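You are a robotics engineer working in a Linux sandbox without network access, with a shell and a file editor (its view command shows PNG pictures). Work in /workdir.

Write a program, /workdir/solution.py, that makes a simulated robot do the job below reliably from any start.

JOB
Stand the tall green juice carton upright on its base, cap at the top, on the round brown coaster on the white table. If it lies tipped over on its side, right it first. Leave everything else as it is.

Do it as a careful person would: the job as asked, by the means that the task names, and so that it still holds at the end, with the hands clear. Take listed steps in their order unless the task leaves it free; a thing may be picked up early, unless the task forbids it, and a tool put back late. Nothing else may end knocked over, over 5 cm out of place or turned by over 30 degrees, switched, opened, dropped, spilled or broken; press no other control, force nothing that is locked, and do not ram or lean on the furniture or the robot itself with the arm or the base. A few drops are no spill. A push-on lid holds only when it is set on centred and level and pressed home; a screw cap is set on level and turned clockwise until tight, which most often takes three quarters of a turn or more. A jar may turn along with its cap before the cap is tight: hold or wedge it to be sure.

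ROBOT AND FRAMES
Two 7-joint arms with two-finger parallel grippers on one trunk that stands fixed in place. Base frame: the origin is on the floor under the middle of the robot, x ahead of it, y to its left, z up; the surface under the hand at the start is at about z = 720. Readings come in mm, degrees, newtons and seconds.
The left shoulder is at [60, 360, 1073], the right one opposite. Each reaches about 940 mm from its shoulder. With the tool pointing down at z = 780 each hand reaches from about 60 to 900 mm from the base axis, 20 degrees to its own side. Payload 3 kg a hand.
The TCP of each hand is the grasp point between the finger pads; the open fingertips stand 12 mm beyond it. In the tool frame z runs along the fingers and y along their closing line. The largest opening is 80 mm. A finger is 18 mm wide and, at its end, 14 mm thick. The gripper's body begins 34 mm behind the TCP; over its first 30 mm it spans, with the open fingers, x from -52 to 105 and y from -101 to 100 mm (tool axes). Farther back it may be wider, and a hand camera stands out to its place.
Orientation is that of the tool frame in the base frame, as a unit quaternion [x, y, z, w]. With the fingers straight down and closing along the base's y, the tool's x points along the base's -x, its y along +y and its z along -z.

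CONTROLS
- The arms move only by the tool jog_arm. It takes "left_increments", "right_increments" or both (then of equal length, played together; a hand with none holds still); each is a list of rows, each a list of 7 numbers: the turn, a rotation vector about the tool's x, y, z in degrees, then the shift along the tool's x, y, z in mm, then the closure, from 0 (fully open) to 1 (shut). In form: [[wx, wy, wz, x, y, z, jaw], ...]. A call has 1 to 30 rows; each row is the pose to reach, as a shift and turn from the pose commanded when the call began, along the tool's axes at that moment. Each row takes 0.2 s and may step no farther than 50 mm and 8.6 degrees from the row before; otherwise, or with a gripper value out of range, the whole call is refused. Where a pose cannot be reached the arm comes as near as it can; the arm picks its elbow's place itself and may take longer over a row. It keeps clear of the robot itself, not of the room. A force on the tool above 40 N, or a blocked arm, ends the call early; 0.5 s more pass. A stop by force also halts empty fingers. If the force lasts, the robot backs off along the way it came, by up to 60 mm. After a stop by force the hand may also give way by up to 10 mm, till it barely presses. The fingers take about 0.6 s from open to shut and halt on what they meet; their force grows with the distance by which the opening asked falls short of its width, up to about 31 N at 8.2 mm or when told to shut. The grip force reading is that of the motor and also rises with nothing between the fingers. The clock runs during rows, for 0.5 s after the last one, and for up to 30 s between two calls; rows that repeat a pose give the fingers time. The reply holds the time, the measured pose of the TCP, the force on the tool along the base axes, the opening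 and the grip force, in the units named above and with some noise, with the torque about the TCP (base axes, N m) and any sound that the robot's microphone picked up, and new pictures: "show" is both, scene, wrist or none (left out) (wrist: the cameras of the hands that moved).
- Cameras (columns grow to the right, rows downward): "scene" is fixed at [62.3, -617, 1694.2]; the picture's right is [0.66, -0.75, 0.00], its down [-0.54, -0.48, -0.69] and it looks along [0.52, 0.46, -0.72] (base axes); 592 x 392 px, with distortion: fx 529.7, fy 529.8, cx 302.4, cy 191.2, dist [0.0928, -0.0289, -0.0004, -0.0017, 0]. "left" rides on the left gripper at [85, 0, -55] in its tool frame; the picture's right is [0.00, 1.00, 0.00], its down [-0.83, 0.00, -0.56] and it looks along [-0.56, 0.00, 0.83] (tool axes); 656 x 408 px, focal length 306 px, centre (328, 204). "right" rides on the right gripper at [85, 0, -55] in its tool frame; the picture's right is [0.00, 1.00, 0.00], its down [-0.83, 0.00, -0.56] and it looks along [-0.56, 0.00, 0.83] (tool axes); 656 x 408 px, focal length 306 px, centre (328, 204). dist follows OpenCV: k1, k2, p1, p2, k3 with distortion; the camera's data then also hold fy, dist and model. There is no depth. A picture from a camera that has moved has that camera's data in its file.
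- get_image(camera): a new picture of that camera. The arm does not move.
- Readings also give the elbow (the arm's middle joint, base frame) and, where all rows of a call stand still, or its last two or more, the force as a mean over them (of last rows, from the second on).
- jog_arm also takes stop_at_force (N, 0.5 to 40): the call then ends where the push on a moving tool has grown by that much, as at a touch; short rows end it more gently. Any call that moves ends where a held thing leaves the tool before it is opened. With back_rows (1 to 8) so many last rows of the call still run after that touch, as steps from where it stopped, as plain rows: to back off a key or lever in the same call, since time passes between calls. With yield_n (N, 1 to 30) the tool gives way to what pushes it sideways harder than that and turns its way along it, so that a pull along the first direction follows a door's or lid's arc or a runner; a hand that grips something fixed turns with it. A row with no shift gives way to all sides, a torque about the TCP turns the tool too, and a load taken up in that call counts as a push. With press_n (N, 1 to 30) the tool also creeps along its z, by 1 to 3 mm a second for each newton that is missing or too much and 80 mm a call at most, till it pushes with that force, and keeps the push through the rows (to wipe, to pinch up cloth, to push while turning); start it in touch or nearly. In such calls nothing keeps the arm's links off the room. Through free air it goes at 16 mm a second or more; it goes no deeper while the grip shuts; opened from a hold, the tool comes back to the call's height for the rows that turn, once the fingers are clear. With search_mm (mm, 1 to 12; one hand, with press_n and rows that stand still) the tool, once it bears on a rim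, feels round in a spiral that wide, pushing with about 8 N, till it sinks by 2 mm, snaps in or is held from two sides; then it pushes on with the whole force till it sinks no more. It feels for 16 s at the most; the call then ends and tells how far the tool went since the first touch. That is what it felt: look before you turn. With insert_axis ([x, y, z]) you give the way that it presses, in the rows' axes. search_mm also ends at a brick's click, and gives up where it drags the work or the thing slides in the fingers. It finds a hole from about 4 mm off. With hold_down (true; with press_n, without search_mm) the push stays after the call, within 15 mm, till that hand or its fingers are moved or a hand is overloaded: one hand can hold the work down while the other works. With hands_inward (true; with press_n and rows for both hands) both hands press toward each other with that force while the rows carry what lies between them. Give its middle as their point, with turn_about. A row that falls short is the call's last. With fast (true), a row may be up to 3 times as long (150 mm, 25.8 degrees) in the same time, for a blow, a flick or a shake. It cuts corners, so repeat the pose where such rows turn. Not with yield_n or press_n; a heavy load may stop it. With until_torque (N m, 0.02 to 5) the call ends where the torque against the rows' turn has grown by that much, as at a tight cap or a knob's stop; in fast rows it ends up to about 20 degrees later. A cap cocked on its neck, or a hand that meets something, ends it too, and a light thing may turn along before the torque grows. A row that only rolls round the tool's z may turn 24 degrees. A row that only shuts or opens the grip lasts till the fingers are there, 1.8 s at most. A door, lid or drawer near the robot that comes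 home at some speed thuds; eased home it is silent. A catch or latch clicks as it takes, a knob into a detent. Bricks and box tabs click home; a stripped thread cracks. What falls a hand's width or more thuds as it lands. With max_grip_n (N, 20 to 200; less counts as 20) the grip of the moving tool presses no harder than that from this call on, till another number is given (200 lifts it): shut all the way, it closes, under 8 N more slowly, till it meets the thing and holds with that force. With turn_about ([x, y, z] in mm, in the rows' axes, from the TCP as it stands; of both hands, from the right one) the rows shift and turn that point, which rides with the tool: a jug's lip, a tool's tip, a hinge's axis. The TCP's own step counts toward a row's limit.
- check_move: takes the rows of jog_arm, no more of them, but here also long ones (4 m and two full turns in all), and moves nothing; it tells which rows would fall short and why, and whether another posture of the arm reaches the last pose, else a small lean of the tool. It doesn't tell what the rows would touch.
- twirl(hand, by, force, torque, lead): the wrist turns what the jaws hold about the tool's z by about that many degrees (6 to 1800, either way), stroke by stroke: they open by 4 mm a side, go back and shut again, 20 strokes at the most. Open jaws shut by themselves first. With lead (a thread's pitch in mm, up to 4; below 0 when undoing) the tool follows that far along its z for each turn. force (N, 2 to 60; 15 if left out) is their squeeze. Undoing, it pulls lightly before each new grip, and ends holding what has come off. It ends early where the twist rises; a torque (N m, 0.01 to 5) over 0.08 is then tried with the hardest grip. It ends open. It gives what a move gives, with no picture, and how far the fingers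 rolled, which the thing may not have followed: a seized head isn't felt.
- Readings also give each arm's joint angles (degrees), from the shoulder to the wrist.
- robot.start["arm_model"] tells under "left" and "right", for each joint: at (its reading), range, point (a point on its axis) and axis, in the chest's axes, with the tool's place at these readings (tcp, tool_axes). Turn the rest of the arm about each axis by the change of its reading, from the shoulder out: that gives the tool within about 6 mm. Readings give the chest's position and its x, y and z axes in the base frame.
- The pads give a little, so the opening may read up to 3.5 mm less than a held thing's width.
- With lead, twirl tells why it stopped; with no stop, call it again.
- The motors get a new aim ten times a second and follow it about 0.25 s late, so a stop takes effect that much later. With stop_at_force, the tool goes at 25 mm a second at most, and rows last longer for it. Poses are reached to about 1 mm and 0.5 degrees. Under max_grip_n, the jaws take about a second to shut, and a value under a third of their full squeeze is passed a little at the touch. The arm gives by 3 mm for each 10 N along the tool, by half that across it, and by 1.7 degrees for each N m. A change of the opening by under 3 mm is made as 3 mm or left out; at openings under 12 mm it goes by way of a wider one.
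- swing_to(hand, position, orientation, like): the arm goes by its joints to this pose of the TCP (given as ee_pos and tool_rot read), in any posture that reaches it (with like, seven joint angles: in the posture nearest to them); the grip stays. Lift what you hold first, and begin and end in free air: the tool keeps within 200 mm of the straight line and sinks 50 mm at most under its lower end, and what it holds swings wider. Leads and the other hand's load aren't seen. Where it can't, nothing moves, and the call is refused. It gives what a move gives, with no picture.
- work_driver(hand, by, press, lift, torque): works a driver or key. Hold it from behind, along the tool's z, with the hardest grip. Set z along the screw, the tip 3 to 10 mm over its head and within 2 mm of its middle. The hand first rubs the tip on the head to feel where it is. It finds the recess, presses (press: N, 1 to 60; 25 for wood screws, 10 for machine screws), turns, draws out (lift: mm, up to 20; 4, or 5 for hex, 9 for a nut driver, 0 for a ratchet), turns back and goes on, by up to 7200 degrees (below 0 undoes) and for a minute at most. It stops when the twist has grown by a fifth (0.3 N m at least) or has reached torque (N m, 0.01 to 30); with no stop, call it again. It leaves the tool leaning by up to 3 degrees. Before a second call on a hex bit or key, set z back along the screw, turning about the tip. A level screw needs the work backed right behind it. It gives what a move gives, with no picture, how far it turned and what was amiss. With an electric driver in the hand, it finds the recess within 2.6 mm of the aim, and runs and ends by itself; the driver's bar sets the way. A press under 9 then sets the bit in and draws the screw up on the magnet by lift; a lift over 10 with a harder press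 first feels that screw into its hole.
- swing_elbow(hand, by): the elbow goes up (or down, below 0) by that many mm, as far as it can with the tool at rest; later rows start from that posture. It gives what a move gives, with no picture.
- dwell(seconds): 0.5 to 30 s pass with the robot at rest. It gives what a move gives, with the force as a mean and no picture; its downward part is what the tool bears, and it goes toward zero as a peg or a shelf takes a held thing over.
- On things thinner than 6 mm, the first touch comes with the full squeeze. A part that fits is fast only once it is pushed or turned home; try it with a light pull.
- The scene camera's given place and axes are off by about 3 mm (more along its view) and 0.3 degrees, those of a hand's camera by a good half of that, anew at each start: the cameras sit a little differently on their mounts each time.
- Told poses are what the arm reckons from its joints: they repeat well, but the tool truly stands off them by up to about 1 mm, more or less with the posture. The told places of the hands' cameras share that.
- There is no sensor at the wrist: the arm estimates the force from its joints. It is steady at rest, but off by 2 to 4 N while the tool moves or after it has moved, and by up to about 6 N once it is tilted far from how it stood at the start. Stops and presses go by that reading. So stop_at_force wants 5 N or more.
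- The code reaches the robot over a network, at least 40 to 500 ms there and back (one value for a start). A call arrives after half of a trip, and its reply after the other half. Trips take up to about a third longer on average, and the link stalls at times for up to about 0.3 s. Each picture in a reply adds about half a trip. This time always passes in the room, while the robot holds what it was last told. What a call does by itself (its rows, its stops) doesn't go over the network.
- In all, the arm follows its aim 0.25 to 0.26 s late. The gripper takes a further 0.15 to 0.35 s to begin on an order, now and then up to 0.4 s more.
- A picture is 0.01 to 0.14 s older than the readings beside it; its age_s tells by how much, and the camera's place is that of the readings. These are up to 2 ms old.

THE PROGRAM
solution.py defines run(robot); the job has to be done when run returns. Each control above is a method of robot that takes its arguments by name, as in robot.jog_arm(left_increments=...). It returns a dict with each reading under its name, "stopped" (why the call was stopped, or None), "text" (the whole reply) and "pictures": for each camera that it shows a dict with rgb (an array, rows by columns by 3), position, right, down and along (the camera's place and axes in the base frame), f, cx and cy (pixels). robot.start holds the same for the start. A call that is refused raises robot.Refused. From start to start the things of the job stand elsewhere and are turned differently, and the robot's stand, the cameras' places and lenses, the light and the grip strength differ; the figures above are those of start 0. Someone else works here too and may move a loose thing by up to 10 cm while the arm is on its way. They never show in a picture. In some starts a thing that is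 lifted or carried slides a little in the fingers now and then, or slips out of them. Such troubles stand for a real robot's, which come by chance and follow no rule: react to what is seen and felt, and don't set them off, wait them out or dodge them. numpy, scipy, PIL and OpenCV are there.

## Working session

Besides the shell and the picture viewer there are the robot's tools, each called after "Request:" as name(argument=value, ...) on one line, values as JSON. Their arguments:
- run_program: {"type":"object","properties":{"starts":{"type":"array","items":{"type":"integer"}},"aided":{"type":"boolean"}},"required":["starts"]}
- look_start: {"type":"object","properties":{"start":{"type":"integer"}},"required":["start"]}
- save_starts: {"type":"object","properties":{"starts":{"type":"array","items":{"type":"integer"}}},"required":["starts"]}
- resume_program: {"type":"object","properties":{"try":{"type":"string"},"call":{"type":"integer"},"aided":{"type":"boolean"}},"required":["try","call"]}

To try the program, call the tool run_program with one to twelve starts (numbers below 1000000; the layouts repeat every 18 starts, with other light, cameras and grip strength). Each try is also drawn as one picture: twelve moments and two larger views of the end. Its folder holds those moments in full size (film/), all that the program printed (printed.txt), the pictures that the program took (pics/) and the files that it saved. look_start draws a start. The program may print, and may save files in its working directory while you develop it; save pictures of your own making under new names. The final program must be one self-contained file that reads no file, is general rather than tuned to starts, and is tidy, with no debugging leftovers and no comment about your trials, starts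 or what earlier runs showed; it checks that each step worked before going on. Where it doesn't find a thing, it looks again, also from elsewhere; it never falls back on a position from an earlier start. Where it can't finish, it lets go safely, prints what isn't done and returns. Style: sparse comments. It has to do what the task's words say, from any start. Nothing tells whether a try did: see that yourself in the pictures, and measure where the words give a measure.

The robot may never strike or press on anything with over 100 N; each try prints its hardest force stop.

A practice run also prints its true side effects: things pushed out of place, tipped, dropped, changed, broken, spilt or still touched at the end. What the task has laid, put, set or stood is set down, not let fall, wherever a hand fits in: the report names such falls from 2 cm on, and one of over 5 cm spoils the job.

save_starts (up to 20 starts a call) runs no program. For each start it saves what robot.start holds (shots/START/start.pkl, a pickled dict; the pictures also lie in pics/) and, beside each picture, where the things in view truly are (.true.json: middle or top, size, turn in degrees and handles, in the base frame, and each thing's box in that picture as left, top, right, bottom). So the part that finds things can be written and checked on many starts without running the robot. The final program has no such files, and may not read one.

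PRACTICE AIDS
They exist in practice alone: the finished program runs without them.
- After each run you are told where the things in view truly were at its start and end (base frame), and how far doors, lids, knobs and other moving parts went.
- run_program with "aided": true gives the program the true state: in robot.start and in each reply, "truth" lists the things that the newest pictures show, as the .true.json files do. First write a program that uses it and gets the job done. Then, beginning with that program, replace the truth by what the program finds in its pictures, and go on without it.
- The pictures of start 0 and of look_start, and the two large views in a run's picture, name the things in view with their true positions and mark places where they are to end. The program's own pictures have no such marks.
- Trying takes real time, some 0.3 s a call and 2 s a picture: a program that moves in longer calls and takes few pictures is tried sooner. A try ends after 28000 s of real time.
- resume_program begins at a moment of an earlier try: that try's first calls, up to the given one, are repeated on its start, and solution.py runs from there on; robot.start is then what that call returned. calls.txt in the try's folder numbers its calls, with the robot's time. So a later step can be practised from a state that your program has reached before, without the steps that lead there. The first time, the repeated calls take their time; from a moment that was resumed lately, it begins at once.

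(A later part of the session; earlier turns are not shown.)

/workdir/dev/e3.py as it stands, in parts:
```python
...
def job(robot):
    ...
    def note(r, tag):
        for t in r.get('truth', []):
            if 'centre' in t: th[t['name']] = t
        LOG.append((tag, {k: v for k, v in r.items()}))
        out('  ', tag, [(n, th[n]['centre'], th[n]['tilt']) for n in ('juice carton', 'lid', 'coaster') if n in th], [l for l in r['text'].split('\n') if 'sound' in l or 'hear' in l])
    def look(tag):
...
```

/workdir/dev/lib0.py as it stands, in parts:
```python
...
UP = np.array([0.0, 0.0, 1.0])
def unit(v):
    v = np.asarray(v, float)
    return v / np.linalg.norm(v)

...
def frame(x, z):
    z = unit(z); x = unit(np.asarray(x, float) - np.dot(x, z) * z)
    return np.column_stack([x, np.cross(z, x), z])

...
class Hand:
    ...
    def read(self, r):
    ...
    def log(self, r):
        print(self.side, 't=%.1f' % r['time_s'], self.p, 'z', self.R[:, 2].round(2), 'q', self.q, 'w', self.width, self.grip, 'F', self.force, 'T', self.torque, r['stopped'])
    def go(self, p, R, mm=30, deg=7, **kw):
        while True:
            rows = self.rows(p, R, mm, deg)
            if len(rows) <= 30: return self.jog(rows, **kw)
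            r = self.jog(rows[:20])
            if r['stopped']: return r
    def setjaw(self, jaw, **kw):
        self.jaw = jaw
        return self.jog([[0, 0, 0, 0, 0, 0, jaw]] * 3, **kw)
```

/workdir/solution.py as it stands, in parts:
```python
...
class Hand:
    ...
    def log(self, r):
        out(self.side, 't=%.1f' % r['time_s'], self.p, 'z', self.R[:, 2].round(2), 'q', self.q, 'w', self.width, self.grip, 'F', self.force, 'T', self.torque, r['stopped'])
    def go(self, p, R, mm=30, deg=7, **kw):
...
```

Request:
run_program(starts=[1,2,3,4,5,6,7,8], aided=true)

```text
start 1: the program ran to its end; ended at 55 s after 31 calls; force stops 0; side effects: none; picture: runs/004_start1/film.png
truly, at the start (base frame, mm): juice carton middle [810.0, -125.0, 754.0], turned 98.0 degrees; coaster middle [721.0, -198.0, 723.0], turned -109.0 degrees; lid middle [810.0, -240.0, 754.0], turned 98.0 degrees; short bendy straw middle [820.0, -334.0, 723.0], turned 6.0 degrees; short bendy straw middle [820.0, -312.0, 723.0], turned 3.0 degrees; short bendy straw middle [820.0, -290.0, 723.0], turned 0.0 degrees; tumbler middle [810.0, 65.0, 766.0], turned -90.0 degrees
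truly, at the end (base frame, mm): juice carton middle [722.0, -200.0, 842.0], turned 108.0 degrees; coaster middle [721.0, -198.0, 723.0], turned -109.0 degrees; lid middle [722.0, -200.0, 957.0], turned 108.0 degrees; short bendy straw middle [820.0, -334.0, 723.0], turned 6.0 degrees; short bendy straw middle [820.0, -312.0, 723.0], turned 3.0 degrees; short bendy straw middle [820.0, -290.0, 723.0], turned 0.0 degrees; tumbler middle [810.0, 65.0, 766.0], turned -90.0 degrees; teaspoon middle [950.0, -509.0, 727.0], turned -10.0 degrees; tumbler middle [1080.0, -379.0, 766.0], turned -90.0 degrees; tumbler middle [1085.0, -479.0, 766.0], turned -90.0 degrees; near loop of the green cup middle [942.0, 130.0, 793.0], turned to 0.0 degrees (shut 0.0, open 160.0)
truly, parts that move: near loop of the green cup turns from 0 (shut) to 160 (open) degrees: 0 at the start, 0 to 0 on the way, 0 at the end

start 2: the program ran to its end; ended at 53 s after 31 calls; force stops 0; side effects: none; picture: runs/004_start2/film.png
truly, at the start (base frame, mm): juice carton middle [710.0, -125.0, 754.0], turned 98.0 degrees; coaster middle [571.0, -44.0, 723.0], turned 150.0 degrees; tumbler middle [710.0, 65.0, 766.0], turned -90.0 degrees; near loop of the green cup middle [842.0, 131.0, 793.0], turned to 0.0 degrees (shut 0.0, open 160.0); lid middle [710.0, -240.0, 754.0], turned 98.0 degrees; green straw cup middle [884.0, 99.0, 772.0], turned -90.0 degrees; far loop of the green cup middle [910.0, 65.0, 793.0], turned to 0.0 degrees (shut 0.0, open 160.0); short bendy straw middle [720.0, -290.0, 723.0], turned 0.0 degrees; short bendy straw middle [720.0, -312.0, 723.0], turned 3.0 degrees; short bendy straw middle [720.0, -334.0, 723.0], turned 6.0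 degrees; straw bag middle [854.0, 282.0, 731.0]
truly, at the end (base frame, mm): juice carton middle [570.0, -40.0, 842.0], turned 108.0 degrees; coaster middle [571.0, -44.0, 723.0], turned 150.0 degrees; lid middle [570.0, -40.0, 957.0], turned 108.0 degrees; short bendy straw middle [720.0, -290.0, 723.0], turned 0.0 degrees; short bendy straw middle [720.0, -312.0, 723.0], turned 3.0 degrees; short bendy straw middle [720.0, -334.0, 723.0], turned 6.0 degrees; tumbler middle [710.0, 65.0, 766.0], turned -90.0 degrees; near loop of the green cup middle [842.0, 131.0, 793.0], turned to 0.0 degrees (shut 0.0, open 160.0); green straw cup middle [884.0, 99.0, 772.0], turned -90.0 degrees; teaspoon middle [850.0, -431.0, 727.0], turned -10.0 degrees
truly, parts that move: near loop of the green cup turns from 0 (shut) to 160 (open) degrees: 0 at the start, 0 to 0 on the way, 0 at the end; far loop of the green cup turns from 0 (shut) to 160 (open) degrees: 0 at the start, 0 to 0 on the way, 0 at the end

start 3: the program ran to its end; ended at 58 s after 31 calls; force stops 0; side effects: none; picture: runs/004_start3/film.png
truly, at the start (base frame, mm): juice carton middle [760.0, -125.0, 754.0], turned 98.0 degrees; coaster middle [641.0, -192.0, 723.0], turned 79.0 degrees; lid middle [760.0, -240.0, 754.0], turned 98.0 degrees; short bendy straw middle [770.0, -334.0, 723.0], turned 6.0 degrees; short bendy straw middle [770.0, -312.0, 723.0], turned 3.0 degrees; short bendy straw middle [770.0, -290.0, 723.0], turned 0.0 degrees
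truly, at the end (base frame, mm): juice carton middle [641.0, -191.0, 842.0], turned 108.0 degrees; coaster middle [641.0, -192.0, 723.0], turned 79.0 degrees; lid middle [641.0, -191.0, 957.0], turned 108.0 degrees; short bendy straw middle [770.0, -312.0, 723.0], turned 3.0 degrees; short bendy straw middle [770.0, -334.0, 723.0], turned 6.0 degrees; short bendy straw middle [770.0, -290.0, 723.0], turned 0.0 degrees; tumbler middle [760.0, 65.0, 766.0], turned -90.0 degrees; teaspoon middle [900.0, -514.0, 727.0], turned -10.0 degrees; tumbler middle [1030.0, -384.0, 766.0], turned -90.0 degrees
truly, parts that move: near loop of the green cup turns from 0 (shut) to 160 (open) degrees: 0 at the start, 0 to 0 on the way, 0 at the end; far loop of the green cup turns from 0 (shut) to 160 (open) degrees: 0 at the start, 0 to 0 on the way, 0 at the end

start 4: the program ran to its end; ended at 67 s after 31 calls; force stops 0; side effects: none; picture: runs/004_start4/film.png
truly, at the start (base frame, mm): juice carton middle [760.0, -75.0, 754.0], turned 98.0 degrees; coaster middle [532.0, -52.0, 723.0], turned -101.0 degrees; tumbler middle [760.0, 115.0, 766.0], turned -90.0 degrees; lid middle [760.0, -189.0, 754.0], turned 98.0 degrees; short bendy straw middle [770.0, -284.0, 723.0], turned 6.0 degrees; short bendy straw middle [770.0, -262.0, 723.0], turned 3.0 degrees; short bendy straw middle [770.0, -240.0, 723.0], turned 0.0 degrees; near loop of the green cup middle [892.0, 181.0, 793.0], turned to 0.0 degrees (shut 0.0, open 160.0)
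truly, at the end (base frame, mm): juice carton middle [532.0, -53.0, 842.0], turned 108.0 degrees; coaster middle [532.0, -52.0, 723.0], turned -101.0 degrees; lid middle [532.0, -53.0, 957.0], turned 108.0 degrees; short bendy straw middle [770.0, -240.0, 723.0], turned 0.0 degrees; short bendy straw middle [770.0, -262.0, 723.0], turned 3.0 degrees; short bendy straw middle [770.0, -284.0, 723.0], turned 6.0 degrees; tumbler middle [760.0, 115.0, 766.0], turned -90.0 degrees
truly, parts that move: near loop of the green cup turns from 0 (shut) to 160 (open) degrees: 0 at the start, 0 to 0 on the way, 0 at the end; far loop of the green cup turns from 0 (shut) to 160 (open) degrees: 0 at the start, 0 to 0 on the way, 0 at the end

start 5: the program ran to its end; ended at 49 s after 27 calls; force stops 0; side effects: juice broken; picture: runs/004_start5/film.png
truly, at the start (base frame, mm): juice carton middle [760.0, -75.0, 754.0], turned 98.0 degrees; coaster middle [639.0, -4.0, 723.0], turned -5.0 degrees; lid middle [760.0, -190.0, 754.0], turned 98.0 degrees; short bendy straw middle [770.0, -284.0, 723.0], turned 6.0 degrees; short bendy straw middle [770.0, -262.0, 723.0], turned 3.0 degrees; short bendy straw middle [770.0, -240.0, 723.0], turned 0.0 degrees; tumbler middle [760.0, 115.0, 766.0], turned -90.0 degrees; near loop of the green cup middle [892.0, 181.0, 793.0], turned to 0.0 degrees (shut 0.0, open 160.0); straw bag middle [904.0, 332.0, 731.0]; green straw cup middle [934.0, 149.0, 772.0], turned -90.0 degrees
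truly, at the end (base frame, mm): juice carton middle [759.0, -75.0, 754.0], turned 77.0 degrees; coaster middle [639.0, -4.0, 723.0], turned -5.0 degrees; tumbler middle [760.0, 115.0, 766.0], turned -90.0 degrees; short bendy straw middle [770.0, -240.0, 723.0], turned 0.0 degrees; short bendy straw middle [770.0, -262.0, 723.0], turned 3.0 degrees; short bendy straw middle [770.0, -284.0, 723.0], turned 6.0 degrees; near loop of the green cup middle [892.0, 181.0, 793.0], turned to 0.0 degrees (shut 0.0, open 160.0); green straw cup middle [934.0, 149.0, 772.0], turned -90.0 degrees; tumbler middle [1030.0, -365.0, 766.0], turned -90.0 degrees
truly, parts that move: near loop of the green cup turns from 0 (shut) to 160 (open) degrees: 0 at the start, 0 to 0 on the way, 0 at the end

start 6: the program ran to its end; ended at 37 s after 27 calls; force stops 0; side effects: juice broken; picture: runs/004_start6/film.png
truly, at the start (base frame, mm): juice carton middle [760.0, -75.0, 754.0], turned 98.0 degrees; coaster middle [522.0, -102.0, 723.0], turned -102.0 degrees; tumbler middle [760.0, 115.0, 766.0], turned -90.0 degrees; near loop of the green cup middle [892.0, 181.0, 793.0], turned to 0.0 degrees (shut 0.0, open 160.0); lid middle [760.0, -189.0, 754.0], turned 98.0 degrees; short bendy straw middle [770.0, -284.0, 723.0], turned 6.0 degrees; short bendy straw middle [770.0, -262.0, 723.0], turned 3.0 degrees; short bendy straw middle [770.0, -240.0, 723.0], turned 0.0 degrees; green straw cup middle [934.0, 149.0, 772.0], turned -90.0 degrees; far loop of the green cup middle [960.0, 115.0, 793.0], turned to 0.0 degrees (shut 0.0, open 160.0); teaspoon middle [796.0, -420.0, 727.0], turned -10.0 degrees; straw bag middle [904.0, 332.0, 731.0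]
truly, at the end (base frame, mm): juice carton middle [760.0, -74.0, 754.0], turned 73.0 degrees; coaster middle [522.0, -102.0, 723.0], turned -102.0 degrees; lid middle [760.0, -189.0, 754.0], turned 75.0 degrees; tumbler middle [760.0, 115.0, 766.0], turned -90.0 degrees; short bendy straw middle [770.0, -240.0, 723.0], turned 0.0 degrees; short bendy straw middle [770.0, -262.0, 723.0], turned 3.0 degrees; short bendy straw middle [770.0, -284.0, 723.0], turned 6.0 degrees; far loop of the green cup middle [960.0, 115.0, 793.0], turned to 0.0 degrees (shut 0.0, open 160.0); near loop of the green cup middle [892.0, 181.0, 793.0], turned to 0.0 degrees (shut 0.0, open 160.0); green straw cup middle [934.0, 149.0, 772.0], turned -90.0 degrees; tumbler middle [926.0, -290.0, 766.0], turned -90.0 degrees; tumbler middle [931.0, -390.0, 766.0], turned -90.0 degrees; teaspoon middle [796.0, -420.0, 727.0], turned -10.0 degrees
truly, parts that move: near loop of the green cup turns from 0 (shut) to 160 (open) degrees: 0 at the start, 0 to 0 on the way, 0 at the end; far loop of the green cup turns from 0 (shut) to 160 (open) degrees: 0 at the start, 0 to 0 on the way, 0 at the end

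start 7: the program ran to its end; ended at 61 s after 31 calls; force stops 0; side effects: none; picture: runs/004_start7/film.png
truly, at the start (base frame, mm): juice carton middle [710.0, -125.0, 754.0], turned 98.0 degrees; coaster middle [486.0, -120.0, 723.0], turned -65.0 degrees; tumbler middle [710.0, 65.0, 766.0], turned -90.0 degrees; lid middle [710.0, -240.0, 754.0], turned 98.0 degrees; short bendy straw middle [720.0, -334.0, 723.0], turned 6.0 degrees; short bendy straw middle [720.0, -312.0, 723.0], turned 3.0 degrees; short bendy straw middle [720.0, -290.0, 723.0], turned 0.0 degrees; near loop of the green cup middle [842.0, 131.0, 793.0], turned to 0.0 degrees (shut 0.0, open 160.0)
truly, at the end (base frame, mm): juice carton middle [487.0, -120.0, 842.0], turned 108.0 degrees; coaster middle [486.0, -120.0, 723.0], turned -65.0 degrees; lid middle [487.0, -120.0, 957.0], turned 108.0 degrees; short bendy straw middle [720.0, -290.0, 723.0], turned 0.0 degrees; short bendy straw middle [720.0, -312.0, 723.0], turned 3.0 degrees; short bendy straw middle [720.0, -334.0, 723.0], turned 6.0 degrees; tumbler middle [710.0, 65.0, 766.0], turned -90.0 degrees
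truly, parts that move: near loop of the green cup turns from 0 (shut) to 160 (open) degrees: 0 at the start, 0 to 0 on the way, 0 at the end; far loop of the green cup turns from 0 (shut) to 160 (open) degrees: 0 at the start, 0 to 0 on the way, 0 at the end

start 8: the program ran to its end; ended at 27 s after 17 calls; force stops 0; side effects: none; picture: runs/004_start8/film.png
truly, at the start (base frame, mm): juice carton middle [760.0, -75.0, 754.0], turned 98.0 degrees; coaster middle [552.0, -67.0, 723.0], turned 83.0 degrees; tumbler middle [760.0, 115.0, 766.0], turned -90.0 degrees; near loop of the green cup middle [892.0, 181.0, 793.0], turned to 0.0 degrees (shut 0.0, open 160.0); short bendy straw middle [770.0, -284.0, 723.0], turned 6.0 degrees; lid middle [760.0, -189.0, 754.0], turned 98.0 degrees; short bendy straw middle [770.0, -262.0, 723.0], turned 3.0 degrees; short bendy straw middle [770.0, -240.0, 723.0], turned 0.0 degrees; green straw cup middle [934.0, 149.0, 772.0], turned -90.0 degrees; far loop of the green cup middle [960.0, 115.0, 793.0], turned to 0.0 degrees (shut 0.0, open 160.0); straw bag middle [904.0, 332.0, 731.0]
truly, at the end (base frame, mm): juice carton middle [676.0, -98.0, 754.0], turned 81.0 degrees; coaster middle [552.0, -67.0, 723.0], turned 83.0 degrees; lid middle [660.0, -211.0, 754.0], turned 79.0 degrees; short bendy straw middle [770.0, -240.0, 723.0], turned 0.0 degrees; short bendy straw middle [770.0, -262.0, 723.0], turned 3.0 degrees; short bendy straw middle [770.0, -284.0, 723.0], turned 6.0 degrees; tumbler middle [760.0, 115.0, 766.0], turned -90.0 degrees; near loop of the green cup middle [892.0, 181.0, 793.0], turned to 0.0 degrees (shut 0.0, open 160.0); green straw cup middle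 [934.0, 149.0, 772.0], turned -90.0 degrees
truly, parts that move: near loop of the green cup turns from 0 (shut) to 160 (open) degrees: 0 at the start, 0 to 0 on the way, 0 at the end; far loop of the green cup turns from 0 (shut) to 160 (open) degrees: 0 at the start, 0 to 0 on the way, 0 at the end
```

```bash
cd /workdir/runs; grep -m1 "'text'" 004_start1/txt.txt | cut -c1-900; for s in 5 6 8; do echo == $s; tail -n +3 004_start$s/txt.txt | sed -e "s/'juice carton'/J/; s/'coaster'/C/; s/z \[[^]]*\] //" | cut -c1-210; done; for s in 1 2 3 4 7; do grep -o "w 6[0-9.]* [0-9.]*" 004_start$s/txt.txt | head -3 | tr '\n' ' '; echo; done
```

```text
{'stopped': None, 'text': 'right hand would fall short: row 2, 3 (row 2: the arm is stretched; short by 260.0 mm and 0.0 degrees; another posture of the arm reaches the last pose)', 'right hand would fall short': 'row 2, 3 (row 2: the arm is stretched; short by 260.0 mm and 0.0 degrees; another posture of the arm reaches the last pose)', 'truth': [{'name': 'juice carton', 'centre': [810.0, -125.0, 754.0], 'size': [69.0, 69.0, 233.0], 'yaw': 98.0, 'tilt': 90, 'foot_top_z': [719.0, 789.0]}, {'name': 'coaster', 'centre': [721.0, -198.0, 723.0], 'size': [100.0, 100.0, 6.0], 'yaw': -109.0, 'tilt': 0, 'foot_top_z': [720.0, 726.0]}, {'name': 'lid', 'centre': [810.0, -240.0, 754.0], 'size': [27.0, 27.0, 11.0], 'yaw': 98.0, 'tilt': 90, 'foot_top_z': [740.0, 767.0]}, {'name': 'short bendy straw', 'centre': [820.0, -334.0, 723.0], 'size': [197.0, 6.0, 6.0], 'yaw': 6.0, 'tilt': 0, 'foot_top_z': [721
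== 5
left t=3.3 [ 583.5  202.6 1039.8] q [  7.1   0.2   8.5 124.    5.9  52.9 -58.9] w 79.9 0.1 F [-0.7  0.6  0.2] T [ 0.06 -0.15 -0.03] None
right t=6.9 [760.4 -72.2 904.3] q [17.  45.   2.7 78.5 21.6 52.1 96.4] w 79.9 0.1 F [ 0.5 -2.   1. ] T [ 0.07 -0.08  0.35] None
   above [(J, [760.0, -75.0, 754.0], 90), ('lid', [760.0, -190.0, 754.0], 90), (C, [639.0, -4.0, 723.0], 0)] []
right t=9.8 [760.3 -71.4 821. ] q [16.8 52.9  3.5 77.3 22.8 45.5 93.3] w 79.9 0.0 F [ 0.4 -0.9  0.2] T [-0.01  0.16  0.11] None
   near [(J, [760.0, -75.0, 754.0], 90), ('lid', [760.0, -190.0, 754.0], 90), (C, [639.0, -4.0, 723.0], 0)] []
right t=14.4 [760.1 -72.  764.6] q [16.7 59.4  4.  74.3 23.3 42.2 91.8] w 79.9 0.1 F [-1.5  1.1 -0.2] T [-0.14 -0.31  0.18] None
   around [(J, [760.0, -75.0, 754.0], 90), ('lid', [760.0, -190.0, 754.0], 90), (C, [639.0, -4.0, 723.0], 0)] []
right t=18.2 [759.7 -72.1 764.7] q [16.7 59.4  4.  74.3 23.4 42.5 91.8] w 59.8 34.1 F [-4.  -1.   0.1] T [-0.2  -0.24  0.1 ] None
right t=20.2 [761.2 -71.3 802.8] q [16.5 55.2  3.9 76.1 23.5 44.5 92.4] w 0.0 28.0 F [-6.1 -2.2 10.1] T [-0.23  0.16  0.34] stopped in row 4 (right hand): the held thing left the tool; the commanded pose is now
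   lifted [(J, [761.0, -75.0, 754.0], 90), ('lid', [760.0, -190.0, 754.0], 90), (C, [639.0, -4.0, 723.0], 0)] []
right t=24.5 [760.9 -71.3 802.8] q [16.5 55.1  3.9 76.3 23.5 44.5 92.4] w 79.9 0.0 F [-1.2 -1.2  1.3] T [ 0.03 -0.12  0.06] None
right t=26.1 [759.8 -72.1 907.1] q [16.9 44.6  2.7 78.8 22.4 52.1 95.7] w 79.9 0.1 F [-2.6 -0.9  0.9] T [ 0.21 -0.26  0.14] None
   lost [(J, [759.0, -75.0, 754.0], 90), ('lid', [760.0, -190.0, 754.0], 90), (C, [639.0, -4.0, 723.0], 0)] []
left t=28.6 [ 582.4  202.5 1040.1] q [  7.1   0.    8.5 124.1   6.   52.8 -58.7] w 79.9 0.0 F [-1.2 -1.2 -0.3] T [ 0.22 -0.18 -0.03] None
right t=29.6 [759.7 -71.3 904.9] q [17.1 44.7  2.6 78.8 22.  51.8 95.4] w 79.9 0.1 F [-3.5 -1.3  1.8] T [ 0.02 -0.2   0.34] None
   above [(J, [759.0, -75.0, 754.0], 90), ('lid', [760.0, -190.0, 754.0], 90), (C, [639.0, -4.0, 723.0], 0)] []
right t=32.6 [758.6 -73.1 819.8] q [17.  52.7  3.2 77.8 23.  45.6 92.7] w 79.9 0.0 F [ 1.  -2.4  0.4] T [ 0.06 -0.08  0.27] None
   near [(J, [759.0, -75.0, 754.0], 90), ('lid', [760.0, -190.0, 754.0], 90), (C, [639.0, -4.0, 723.0], 0)] []
right t=37.1 [758.2 -71.2 764.8] q [17.  59.1  3.7 74.7 23.5 42.4 91.3] w 79.9 0.1 F [-0.4 -1.6  0.1] T [0.07 0.03 0.24] None
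   around [(J, [759.0, -75.0, 754.0], 90), ('lid', [760.0, -190.0, 754.0], 90), (C, [639.0, -4.0, 723.0], 0)] []
right t=40.4 [758.4 -71.3 765.7] q [16.9 59.1  3.8 74.6 23.6 42.5 91.3] w 58.7 36.3 F [-0.2 -1.4  3.3] T [-0.42 -0.04  0.13] None
right t=42.0 [758.6 -71.9 794.1] q [17.  55.6  3.5 76.4 23.4 44.2 91.9] w 58.7 36.6 F [ -0.4  -0.9 -11.6] T [ 0.19 -0.18  0.19] None
   lifted [(J, [759.0, -76.0, 783.0], 90), ('lid', [760.0, -190.0, 754.0], 90), (C, [639.0, -4.0, 723.0], 0)] []
right t=45.3 [758.4 -71.4 794.8] q [17.  55.6  3.5 76.3 23.4 44.2 91.9] w 79.6 0.0 F [-0.2 -0.7  0.7] T [ 0.16 -0.11  0.13] None
right t=47.0 [758.6 -71.2 904. ] q [17.5 44.8  2.2 78.7 22.2 52.3 95.4] w 79.6 0.1 F [ 1.2 -2.3 -1.7] T [0.26 0.09 0.17] None
   lost [(J, [759.0, -75.0, 754.0], 90), ('lid', [760.0, -190.0, 754.0], 90), (C, [639.0, -4.0, 723.0], 0)] []
== 6
left t=2.9 [ 584.3  201.9 1039.2] q [  8.3   0.4   7.3 123.8   5.9  52.8 -58.6] w 80.0 0.0 F [ 1.7 -1.2 -0.8] T [0.24 0.07 0.07] None
right t=6.4 [760.1 -71.6 905.3] q [17.3 44.9  2.2 78.4 22.1 52.4 95.9] w 80.0 0.1 F [ 0.7 -1.4 -0.7] T [-0.02  0.13 -0.03] None
   above [(J, [760.0, -75.0, 754.0], 90), ('lid', [760.0, -189.0, 754.0], 90), (C, [522.0, -102.0, 723.0], 0)] []
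right t=8.5 [759.8 -71.3 820.6] q [17.1 53.   3.  77.1 23.3 45.9 93. ] w 80.0 0.0 F [ 0.8 -0.6 -0.1] T [0.05 0.1  0.04] None
   near [(J, [760.0, -75.0, 754.0], 90), ('lid', [760.0, -189.0, 754.0], 90), (C, [522.0, -102.0, 723.0], 0)] []
right t=12.1 [760.8 -72.  765. ] q [17.  59.5  3.5 73.9 23.8 42.7 91.5] w 80.0 0.0 F [-0.7  0.2 -0.5] T [-0.14 -0.07  0.18] None
   around [(J, [760.0, -75.0, 754.0], 90), ('lid', [760.0, -189.0, 754.0], 90), (C, [522.0, -102.0, 723.0], 0)] []
right t=15.0 [760.3 -72.7 764.8] q [16.8 59.4  3.7 74.3 24.  42.5 91.2] w 59.3 40.5 F [-3.5 -2.5 -0.6] T [0.35 0.1  0.2 ] None
right t=16.4 [760.1 -72.1 793.9] q [16.9 55.8  3.4 76.3 23.9 43.8 91.9] w 58.9 40.7 F [  3.5  -0.9 -10.4] T [-0.02  0.39  0.02] None
   lifted [(J, [761.0, -75.0, 783.0], 90), ('lid', [761.0, -189.0, 783.0], 90), (C, [522.0, -102.0, 723.0], 0)] []
right t=18.8 [760.6 -72.3 795. ] q [16.9 55.7  3.4 76.2 23.9 43.9 91.9] w 80.0 0.1 F [ 1.8 -1.3 -1.2] T [0.15 0.2  0.08] None
right t=20.2 [760.  -72.4 904.4] q [17.4 44.7  2.  78.8 22.6 51.9 95.4] w 80.0 0.0 F [ 1.7 -0.6 -2.5] T [0.02 0.19 0.15] None
   lost [(J, [761.0, -74.0, 754.0], 90), ('lid', [761.0, -189.0, 754.0], 90), (C, [522.0, -102.0, 723.0], 0)] []
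left t=21.8 [ 584.3  203.1 1039.6] q [  8.3   0.2   7.2 124.    6.   52.6 -58.7] w 80.0 0.1 F [ 2.2 -2.7 -0.7] T [ 0.23  0.28 -0.02] None
right t=22.6 [761.2 -71.1 904.6] q [17.4 45.   2.1 78.3 22.5 52.1 95.5] w 80.0 0.0 F [-0.2 -1.1 -1.2] T [ 0.11 -0.03 -0.1 ] None
   above [(J, [761.0, -74.0, 754.0], 90), ('lid', [761.0, -189.0, 754.0], 90), (C, [522.0, -102.0, 723.0], 0)] []
right t=24.6 [761.3 -71.2 820.7] q [17.6 53.   2.5 77.2 23.5 45.4 93.4] w 80.0 0.1 F [ 1.  -0.5 -0.3] T [0.03 0.1  0.06] None
   near [(J, [761.0, -74.0, 754.0], 90), ('lid', [761.0, -189.0, 754.0], 90), (C, [522.0, -102.0, 723.0], 0)] []
right t=28.3 [760.8 -70.7 765. ] q [17.1 59.5  3.5 74.  24.2 42.5 91.2] w 80.0 0.1 F [ 0.1 -0.4  0.7] T [-0.08 -0.01  0.15] None
   around [(J, [761.0, -74.0, 754.0], 90), ('lid', [761.0, -189.0, 754.0], 90), (C, [522.0, -102.0, 723.0], 0)] []
right t=30.7 [760.7 -70.7 765.3] q [17.1 59.5  3.5 74.  24.2 42.5 91.2] w 57.7 42.0 F [-0.1 -0.7  0.6] T [ 0.17 -0.04  0.28] None
right t=32.1 [760.  -70.7 795. ] q [17.2 55.7  3.1 76.1 24.1 44.1 92. ] w 57.7 42.9 F [ -1.1  -0.8 -10.8] T [ 0.12 -0.09 -0.12] None
   lifted [(J, [761.0, -75.0, 784.0], 90), ('lid', [761.0, -189.0, 784.0], 90), (C, [522.0, -102.0, 723.0], 0)] []
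right t=34.5 [760.3 -70.7 795.2] q [17.2 55.8  3.1 76.  24.1 44.1 92. ] w 79.6 0.1 F [ 3.  -1.  -0.3] T [0.05 0.3  0.24] None
right t=35.9 [759.9 -70.4 904.6] q [17.7 44.9  1.8 78.4 22.7 52.2 95.5] w 79.6 0.1 F [1.1 0.7 0. ] T [-0.14  0.16 -0.01] None
   lost [(J, [760.0, -74.0, 754.0], 90), ('lid', [760.0, -189.0, 754.0], 90), (C, [522.0, -102.0, 723.0], 0)] []
== 8
left t=2.9 [ 584.1  202.1 1039.9] q [  6.8   0.1   8.8 124.1   5.8  52.5 -58.7] w 80.1 0.1 F [ 3.7  0.3 -0.4] T [ 0.01  0.2  -0.01] None
right t=6.3 [760.1 -72.  904.8] q [18.5 45.   0.7 78.2 23.1 52.8 95.7] w 80.1 0.0 F [ 1.1 -1.7  0.3] T [ 0.15  0.04 -0.1 ] None
   above [(J, [760.0, -75.0, 754.0], 90), ('lid', [760.0, -189.0, 754.0], 90), (C, [552.0, -67.0, 723.0], 0)] []
right t=8.5 [760.6 -71.8 821. ] q [17.9 52.8  2.  77.4 24.8 45.5 92. ] w 80.1 0.0 F [ 0.3 -1.5 -0.9] T [0.41 0.07 0.03] None
   near [(J, [760.0, -75.0, 754.0], 90), ('lid', [760.0, -189.0, 754.0], 90), (C, [552.0, -67.0, 723.0], 0)] []
right t=12.5 [759.8 -71.3 764.2] q [17.9 59.2  2.5 74.6 25.5 42.  91. ] w 80.1 0.1 F [ 1.8 -2.   1.2] T [0.44 0.19 0.31] None
   around [(J, [760.0, -75.0, 754.0], 90), ('lid', [760.0, -189.0, 754.0], 90), (C, [552.0, -67.0, 723.0], 0)] []
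right t=15.1 [759.6 -71.3 764.4] q [17.9 59.2  2.4 74.5 25.4 42.3 91. ] w 63.3 22.5 F [-0.7 -0.7  2.1] T [0.36 0.22 0.25] None
right t=16.5 [760.  -71.7 794.1] q [18.  55.6  2.1 76.4 25.2 43.8 91.7] w 63.0 21.3 F [  1.5  -1.8 -11.2] T [ 0.28  0.18 -0.03] None
   lifted [(J, [760.0, -75.0, 784.0], 91), ('lid', [760.0, -190.0, 782.0], 91), (C, [552.0, -67.0, 723.0], 0)] []
left t=19.2 [ 436.1  150.2 1039.5] q [ 13.4 -21.   14.4 146.1  11.5  50.4 -50.8] w 80.1 0.0 F [ 2.7  1.1 -1.7] T [-0.11  0.11  0.04] None
right t=21.5 [ 671.5 -102.2  804.4] q [ 16.1  39.6   5.2 105.   30.8  30.9  84. ] w 12.3 0.0 F [ 1.3 -1.2  0.6] T [0.12 0.16 0.05] stopped in row 7 (right hand): the held thing left the tool; the commanded pose
   spot [(J, [676.0, -98.0, 754.0], 90), ('lid', [660.0, -211.0, 754.0], 90), (C, [552.0, -67.0, 723.0], 0)] []
right t=24.3 [ 671.7 -102.6  804.2] q [ 16.1  39.7   5.1 104.9  30.8  31.1  84.1] w 79.8 0.0 F [ 0.7 -1.7  0.7] T [0.13 0.15 0.07] None
right t=25.7 [ 670.7 -124.1  920.1] q [ 16.   25.8   2.3 108.3  27.4  41.7  88.2] w 79.8 0.1 F [ 1.1 -0.7 -0.2] T [ 0.22 -0.14  0.01] None
   lost [(J, [676.0, -98.0, 754.0], 90), ('lid', [660.0, -211.0, 754.0], 90), (C, [552.0, -67.0, 723.0], 0)] []
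w 66.0 28.8 w 66.0 29.1 w 66.0 28.9 
w 63.2 33.4 w 63.2 33.9 w 63.2 33.8 
w 62.3 28.2 w 62.3 28.4 w 62.3 28.0 
w 66.0 20.6 w 66.0 20.9 w 66.0 20.6 
w 65.7 23.4 w 65.2 23.2 w 65.2 23.3 
```

```bash
cd /workdir/dev && cat > c1.py <<'EOF'
from lib0 import *
import json,glob
np.set_printoptions(suppress=True,precision=2,linewidth=200)
def proj(c,P):
    d=np.asarray(P,float)-c['position']; z=d@c['along']
    return np.stack([c['cx']+c['f']*(d@c['right'])/z,c['cy']+c['f']*(d@c['down'])/z],-1)
def col(c,P,r=1):
    u,v=proj(c,P).round().astype(int)
    if not(r<=u<656-r and r<=v<408-r): return None
    return np.median(c['rgb'][v-r:v+r+1,u-r:u+r+1].reshape(-1,3),0)
for s in range(18):
    d=pickle.load(open(f'../shots/{s}/start.pkl','rb'))
    th={t['name']:t for cam in ('scene','left','right') for t in json.load(open(f'../shots/{s}/pics/000_{cam}.true.json'))['things']}
    tu=np.array(th['juice carton']['centre'])
    if s==9: continue
    for cam in('left','right'):
        c=d['pictures'][cam]; rgb=c['rgb'].astype(float)
        g=rgb.mean(2); sat=(rgb.max(2)-rgb.min(2))/(g+1)
        w=np.median(rgb[(g>np.percentile(g,50))&(sat<.35)],0)
        o=[]
        for n,P in (('face',tu+[-34,5,-28]),('end',tu+[0,116,0]),('cup',tu+[135,215,10]),('cork',np.array(th['coaster']['centre'])),):
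            if n=='end' and cam=='right': P=tu+[20,-100,-10]
            v=col(c,P,1 if n!='cork' else 6)
            if v is not None:
                x=v/w; o.append(f'{n} {v.astype(int)} G/R {np.log(x[1]/x[0]):.2f} B/R {np.log(x[2]/x[0]):.2f}')
        if s%2==0: print(s,cam[0],w.astype(int),' | '.join(o))
# geometry: rectify the top face and the front face
ims=[]
lg=pickle.load(open('../runs/003_start0/log.pkl','rb'))
def rect(c,o,ex,ey,W,H,k=3):
    X,Y=np.meshgrid(np.arange(-W,W,1/k),np.arange(-H,H,1/k))
    uv=proj(c,o+X[...,None]*ex+Y[...,None]*ey).astype(np.float32)
    im=cv2.remap(c['rgb'],uv[...,0],uv[...,1],1)
    im=cv2.convertScaleAbs(im,alpha=1.6)
    for x in range(-130,131,10): cv2.line(im,(int((x+W)*k),0),(int((x+W)*k),25 if x%50==0 else 10),(255,255,0),1)
    for y in (-34.5,34.5): cv2.line(im,(0,int((y+H)*k)),(25,int((y+H)*k)),(255,0,0),1)
    return im
c0=np.array([810,-75,754.])
ims.append(rect(lg[1][1]['pictures']['right'],c0+[0,0,34.5],np.array([0,-1,0]),np.array([-1,0,0]),140,50))
ims.append(rect(lg[0][1]['pictures']['right'],c0+[-34.5,0,0],np.array([0,-1,0]),np.array([0,0,-1]),140,50))
lg=pickle.load(open('../runs/004_start7/log.pkl','rb'))
for tag,r in lg:
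    if tag=='end': ims.append(cv2.resize(r['pictures']['left']['rgb'],(840,522)))
    if tag=='half': ims.append(cv2.resize(r['pictures']['left']['rgb'],(840,522)))
cv2.imwrite('/tmp/a.png',np.hstack([np.vstack([ims[0],ims[2]]),np.vstack([ims[1],ims[3]])])[...,::-1])
EOF
python3 c1.py
```

```text
0 l [143 153 180] face [25 45 38] G/R 0.52 B/R 0.19 | end [54 87 76] G/R 0.41 B/R 0.11 | cup [40 62 34] G/R 0.37 B/R -0.39 | cork [113  94  74] G/R -0.25 B/R -0.65
0 r [135 141 157] face [28 43 46] G/R 0.39 B/R 0.35 | end [63 65 64] G/R -0.01 B/R -0.14 | cup [34 54 29] G/R 0.42 B/R -0.31 | cork [108  89  68] G/R -0.24 B/R -0.61
2 l [139 147 164] face [52 61 66] G/R 0.10 B/R 0.07 | end [49 85 62] G/R 0.49 B/R 0.07 | cup [40 61 33] G/R 0.37 B/R -0.36 | cork [97 77 56] G/R -0.29 B/R -0.71
2 r [173 181 200] face [53 63 64] G/R 0.13 B/R 0.04 | end [ 87 104  95] G/R 0.13 B/R -0.06 | cup [42 63 32] G/R 0.36 B/R -0.42 | cork [106  84  59] G/R -0.28 B/R -0.73
4 l [178 195 215] face [45 74 61] G/R 0.41 B/R 0.12 | end [61 97 79] G/R 0.37 B/R 0.07 | cup [52 81 40] G/R 0.35 B/R -0.45 | cork [145 119  88] G/R -0.29 B/R -0.69
4 r [ 93 103 113] face [25 41 35] G/R 0.39 B/R 0.14 | end [43 50 48] G/R 0.05 B/R -0.08 | cup [27 46 21] G/R 0.43 B/R -0.45 | cork [89 73 51] G/R -0.30 B/R -0.75
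6 l [173 171 186] face [44 58 50] G/R 0.29 B/R 0.06 | end [71 92 80] G/R 0.27 B/R 0.05 | cup [46 64 31] G/R 0.34 B/R -0.47
6 r [158 165 178] face [31 53 41] G/R 0.49 B/R 0.16 | end [57 59 57] G/R -0.01 B/R -0.12 | cup [43 65 33] G/R 0.37 B/R -0.38 | cork [105  83  61] G/R -0.28 B/R -0.66
8 l [156 173 203] face [ 80  92 111] G/R 0.04 B/R 0.06 | end [50 87 73] G/R 0.45 B/R 0.12 | cup [45 71 40] G/R 0.35 B/R -0.38
8 r [165 176 193] face [44 68 59] G/R 0.37 B/R 0.14 | end [21 44 23] G/R 0.68 B/R -0.07 | cup [49 78 40] G/R 0.40 B/R -0.36 | cork [128 105  79] G/R -0.26 B/R -0.64
10 l [173 181 199] face [ 92 111 105] G/R 0.14 B/R -0.01 | end [50 94 66] G/R 0.59 B/R 0.14 | cup [52 78 44] G/R 0.36 B/R -0.31
10 r [123 134 151] face [56 72 76] G/R 0.17 B/R 0.10 | end [55 67 60] G/R 0.11 B/R -0.12 | cup [36 57 31] G/R 0.37 B/R -0.35
12 l [180 195 218] face [65 88 84] G/R 0.22 B/R 0.06 | end [51 96 68] G/R 0.55 B/R 0.10 | cup [52 81 42] G/R 0.36 B/R -0.41 | cork [124 104  78] G/R -0.26 B/R -0.66
12 r [171 186 207] face [36 73 48] G/R 0.62 B/R 0.10 | end [ 90 104 102] G/R 0.06 B/R -0.07 | cup [52 80 42] G/R 0.35 B/R -0.40 | cork [131 107  79] G/R -0.29 B/R -0.70
14 l [125 130 146] face [27 38 36] G/R 0.30 B/R 0.13 | end [46 72 58] G/R 0.41 B/R 0.08 | cup [34 52 26] G/R 0.39 B/R -0.42 | cork [80 62 45] G/R -0.29 B/R -0.73
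14 r [143 142 155] face [56 62 62] G/R 0.11 B/R 0.02 | end [80 80 79] G/R 0.01 B/R -0.09 | cup [33 47 23] G/R 0.36 B/R -0.44 | cork [86 63 43] G/R -0.30 B/R -0.77
16 l [160 171 184] face [49 69 58] G/R 0.28 B/R 0.03 | end [57 88 68] G/R 0.37 B/R 0.04 | cup [46 69 36] G/R 0.34 B/R -0.38
16 r [168 175 183] face [57 74 66] G/R 0.22 B/R 0.06 | end [34 38 35] G/R 0.07 B/R -0.06 | cup [50 72 36] G/R 0.32 B/R -0.41
```

View /tmp/a.png

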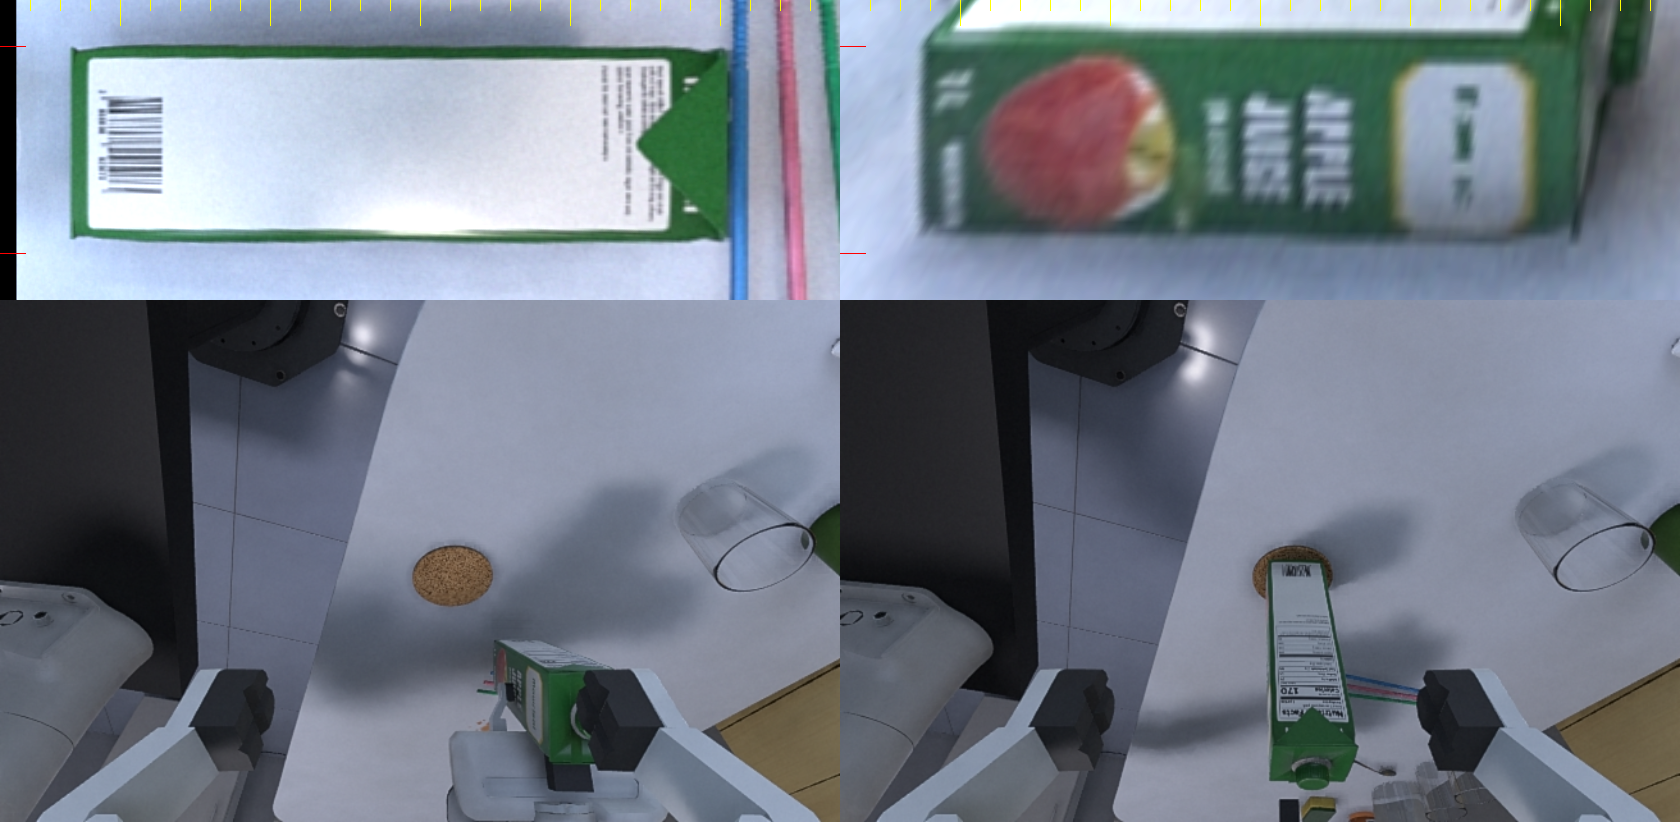

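```bash
cd /workdir/dev && cat > e4.py <<'EOF'

def out(*a): pass
def run(robot):
    np.set_printoptions(suppress=True, precision=2, linewidth=200)
    L, H = Hand(robot, 'left'), Hand(robot, 'right')
    th = {}
    def note(r):
        for t in r.get('truth', []):
            if 'centre' in t: th[t['name']] = t
    note(robot.start)
    d = unit([0.35, -1, 0]); L.go([580, 200, 1040], frame(-d, -UP + 0.1 * d))
    T = np.radians(20)
    for off in (-7, -27, -17, 3, 13, 23):
        c = np.array(th['juice carton']['centre']); a = np.array([0, -1., 0])
        R = frame(-a, -UP * np.cos(T) - a * np.sin(T)); g = c + a * off + UP * 11
        if off == -7: H.go(g + UP * 100, R)
        H.go(g + UP * 45, R); H.go(g, R, mm=12)
        H.setjaw(1.0, max_grip_n=20); w0 = H.width, H.grip
        H.read(robot.dwell(seconds=0.5)); f0, t0 = H.force, H.torque
        r = H.go(H.p + UP * 20, H.R, mm=5)
        H.read(robot.dwell(seconds=2)); note(robot.get_image(camera='left'))
        print(off, w0, H.width, H.grip, (H.force - f0)[2].round(1), (H.torque - t0)[0].round(2), th['juice carton']['centre'], th['juice carton']['tilt'], r['stopped'])
        if H.width > 50: H.go(g, R, mm=5)
        H.setjaw(0.0); H.go(g + UP * 45, R); note(robot.get_image(camera='left'))
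    # depth at which the palm touches
    for deg in (20, 30, 10):
        T = np.radians(deg); R = frame(-a, -UP * np.cos(T) - a * np.sin(T)); c = np.array(th['juice carton']['centre'])
        H.go(c + UP * 60, R); H.go(c + UP * 18, R, mm=10); r = H.go(c - UP * 10, R, mm=1, stop_at_force=6)
        print(deg, 'palm', (H.p - c)[2].round(1), H.force[2], bool(r['stopped']))
        H.go(c + UP * 60, R)
EOF
python3 - <<'EOF'
l=open('lib0.py').read().replace("        print(self.side, 't=","        out(self.side, 't=")
open('../solution.py','w').write(l+open('e4.py').read())
EOF
```

```text
(no output)
```

Request:
run_program(starts=[4,6], aided=true)

```text
start 4: the program ran to its end; ended at 142 s after 81 calls; force stops 0; side effects: none; picture: runs/005_start4/film.png
truly, at the start (base frame, mm): juice carton middle [760.0, -75.0, 754.0], turned 98.0 degrees; coaster middle [532.0, -52.0, 723.0], turned -101.0 degrees; tumbler middle [760.0, 115.0, 766.0], turned -90.0 degrees; lid middle [760.0, -189.0, 754.0], turned 98.0 degrees; short bendy straw middle [770.0, -284.0, 723.0], turned 6.0 degrees; short bendy straw middle [770.0, -262.0, 723.0], turned 3.0 degrees; short bendy straw middle [770.0, -240.0, 723.0], turned 0.0 degrees; near loop of the green cup middle [892.0, 181.0, 793.0], turned to 0.0 degrees (shut 0.0, open 160.0)
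truly, at the end (base frame, mm): juice carton middle [758.0, -73.0, 753.0], turned 77.0 degrees; coaster middle [532.0, -52.0, 723.0], turned -101.0 degrees; short bendy straw middle [770.0, -240.0, 723.0], turned 0.0 degrees; tumbler middle [760.0, 115.0, 766.0], turned -90.0 degrees; short bendy straw middle [770.0, -262.0, 723.0], turned 3.0 degrees; short bendy straw middle [770.0, -284.0, 723.0], turned 6.0 degrees; far loop of the green cup middle [960.0, 115.0, 793.0], turned to 0.0 degrees (shut 0.0, open 160.0); green straw cup middle [934.0, 149.0, 772.0], turned -90.0 degrees; near loop of the green cup middle [892.0, 181.0, 793.0], turned to 0.0 degrees (shut 0.0, open 160.0); tumbler middle [1030.0, -345.0, 766.0], turned -90.0 degrees; straw bag middle [904.0, 332.0, 731.0]; teaspoon middle [900.0, -475.0, 727.0], turned -10.0 degrees
truly, parts that move: near loop of the green cup turns from 0 (shut) to 160 (open) degrees: 0 at the start, 0 to 0 on the way, 0 at the end; far loop of the green cup turns from 0 (shut) to 160 (open) degrees: 0 at the start, 0 to 0 on the way, 0 at the end
-7 (66.0, 21.1) 66.0 21.2 -9.6 -0.04 [760.0, -75.0, 774.0] 90 None
-27 (66.2, 20.7) 66.2 20.9 -7.5 0.0 [758.0, -75.0, 768.0] 99 None
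-17 (66.2, 21.2) 66.2 20.3 -6.6 0.06 [758.0, -75.0, 770.0] 99 None
3 (66.0, 20.8) 66.0 20.9 -9.2 0.15 [758.0, -76.0, 774.0] 90 None
13 (66.0, 20.8) 66.0 20.5 -8.4 -0.19 [757.0, -74.0, 773.0] 90 None
23 (66.0, 20.6) 66.0 20.9 -10.3 -0.42 [758.0, -73.0, 773.0] 89 None
20 palm 10.4 0.9 True
30 palm 14.6 5.5 True
10 palm 1.4 2.0 True

start 6: the program ran to its end; ended at 112 s after 80 calls; force stops 0; side effects: none; picture: runs/005_start6/film.png
truly, at the start (base frame, mm): juice carton middle [760.0, -75.0, 754.0], turned 98.0 degrees; coaster middle [522.0, -102.0, 723.0], turned -102.0 degrees; tumbler middle [760.0, 115.0, 766.0], turned -90.0 degrees; near loop of the green cup middle [892.0, 181.0, 793.0], turned to 0.0 degrees (shut 0.0, open 160.0); lid middle [760.0, -189.0, 754.0], turned 98.0 degrees; short bendy straw middle [770.0, -284.0, 723.0], turned 6.0 degrees; short bendy straw middle [770.0, -262.0, 723.0], turned 3.0 degrees; short bendy straw middle [770.0, -240.0, 723.0], turned 0.0 degrees; green straw cup middle [934.0, 149.0, 772.0], turned -90.0 degrees; far loop of the green cup middle [960.0, 115.0, 793.0], turned to 0.0 degrees (shut 0.0, open 160.0); teaspoon middle [796.0, -420.0, 727.0], turned -10.0 degrees; straw bag middle [904.0, 332.0, 731.0]
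truly, at the end (base frame, mm): juice carton middle [764.0, -74.0, 754.0], turned 104.0 degrees; coaster middle [522.0, -102.0, 723.0], turned -102.0 degrees; short bendy straw middle [770.0, -240.0, 723.0], turned 0.0 degrees; tumbler middle [760.0, 115.0, 766.0], turned -90.0 degrees; short bendy straw middle [770.0, -262.0, 723.0], turned 3.0 degrees; short bendy straw middle [770.0, -284.0, 723.0], turned 6.0 degrees; far loop of the green cup middle [960.0, 115.0, 793.0], turned to 0.0 degrees (shut 0.0, open 160.0); tumbler middle [926.0, -290.0, 766.0], turned -90.0 degrees; green straw cup middle [934.0, 149.0, 772.0], turned -90.0 degrees; near loop of the green cup middle [892.0, 181.0, 793.0], turned to 0.0 degrees (shut 0.0, open 160.0); tumbler middle [931.0, -390.0, 766.0], turned -90.0 degrees; teaspoon middle [796.0, -420.0, 727.0], turned -10.0 degrees; straw bag middle [904.0, 332.0, 731.0]
truly, parts that move: near loop of the green cup turns from 0 (shut) to 160 (open) degrees: 0 at the start, 0 to 0 on the way, 0 at the end; far loop of the green cup turns from 0 (shut) to 160 (open) degrees: 0 at the start, 0 to 0 on the way, 0 at the end
-7 (66.3, 16.4) 65.9 20.8 -8.8 -0.16 [760.0, -74.0, 771.0] 100 None
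-27 (66.3, 16.7) 66.3 16.8 -8.7 -0.29 [760.0, -75.0, 769.0] 99 None
-17 (66.3, 16.9) 66.3 16.6 -8.2 -0.17 [761.0, -74.0, 770.0] 99 None
3 (66.3, 17.2) 66.3 16.7 -6.1 0.06 [761.0, -74.0, 773.0] 90 None
13 (65.9, 20.0) 65.9 21.0 -11.6 -0.05 [762.0, -74.0, 773.0] 89 None
23 (65.5, 20.1) 65.9 20.5 -11.4 -0.08 [763.0, -73.0, 773.0] 88 None
20 palm 8.4 2.2 True
30 palm 18.8 1.9 True
10 palm 2.2 2.1 True
```

```bash
cd /workdir/dev && cat > e5.py <<'EOF'

def out(*a): pass
def run(robot):
    np.set_printoptions(suppress=True, precision=2, linewidth=200)
    L, H = Hand(robot, 'left'), Hand(robot, 'right')
    th = {t['name']: t for t in robot.start['truth'] if 'centre' in t}
    d = unit([0.35, -1, 0]); L.go([580, 200, 1040], frame(-d, -UP + 0.1 * d))
    T = np.radians(10)
    c = np.array(th['juice carton']['centre']); a = np.array([0, -1., 0])
    R = frame(-a, -UP * np.cos(T) - a * np.sin(T)); g = c + a * 10 + UP * 5
    H.go(g + UP * 100, R); H.go(g + UP * 45, R); H.go(g, R, mm=12)
    res = []
    for n in (20, 22, 24, 24, 26, 28, 30):
        H.setjaw(1.0, max_grip_n=n); w0 = H.width, H.grip
        H.read(robot.dwell(seconds=1))
        res.append((n, *w0, H.width, H.grip))
        H.setjaw(0.0)
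    print(res)
    H.go(g + UP * 100, R)
EOF
python3 - <<'EOF'
l=open('lib0.py').read().replace("        print(self.side, 't=","        out(self.side, 't=")
open('../solution.py','w').write(l+open('e5.py').read())
EOF
```

```text
(no output)
```

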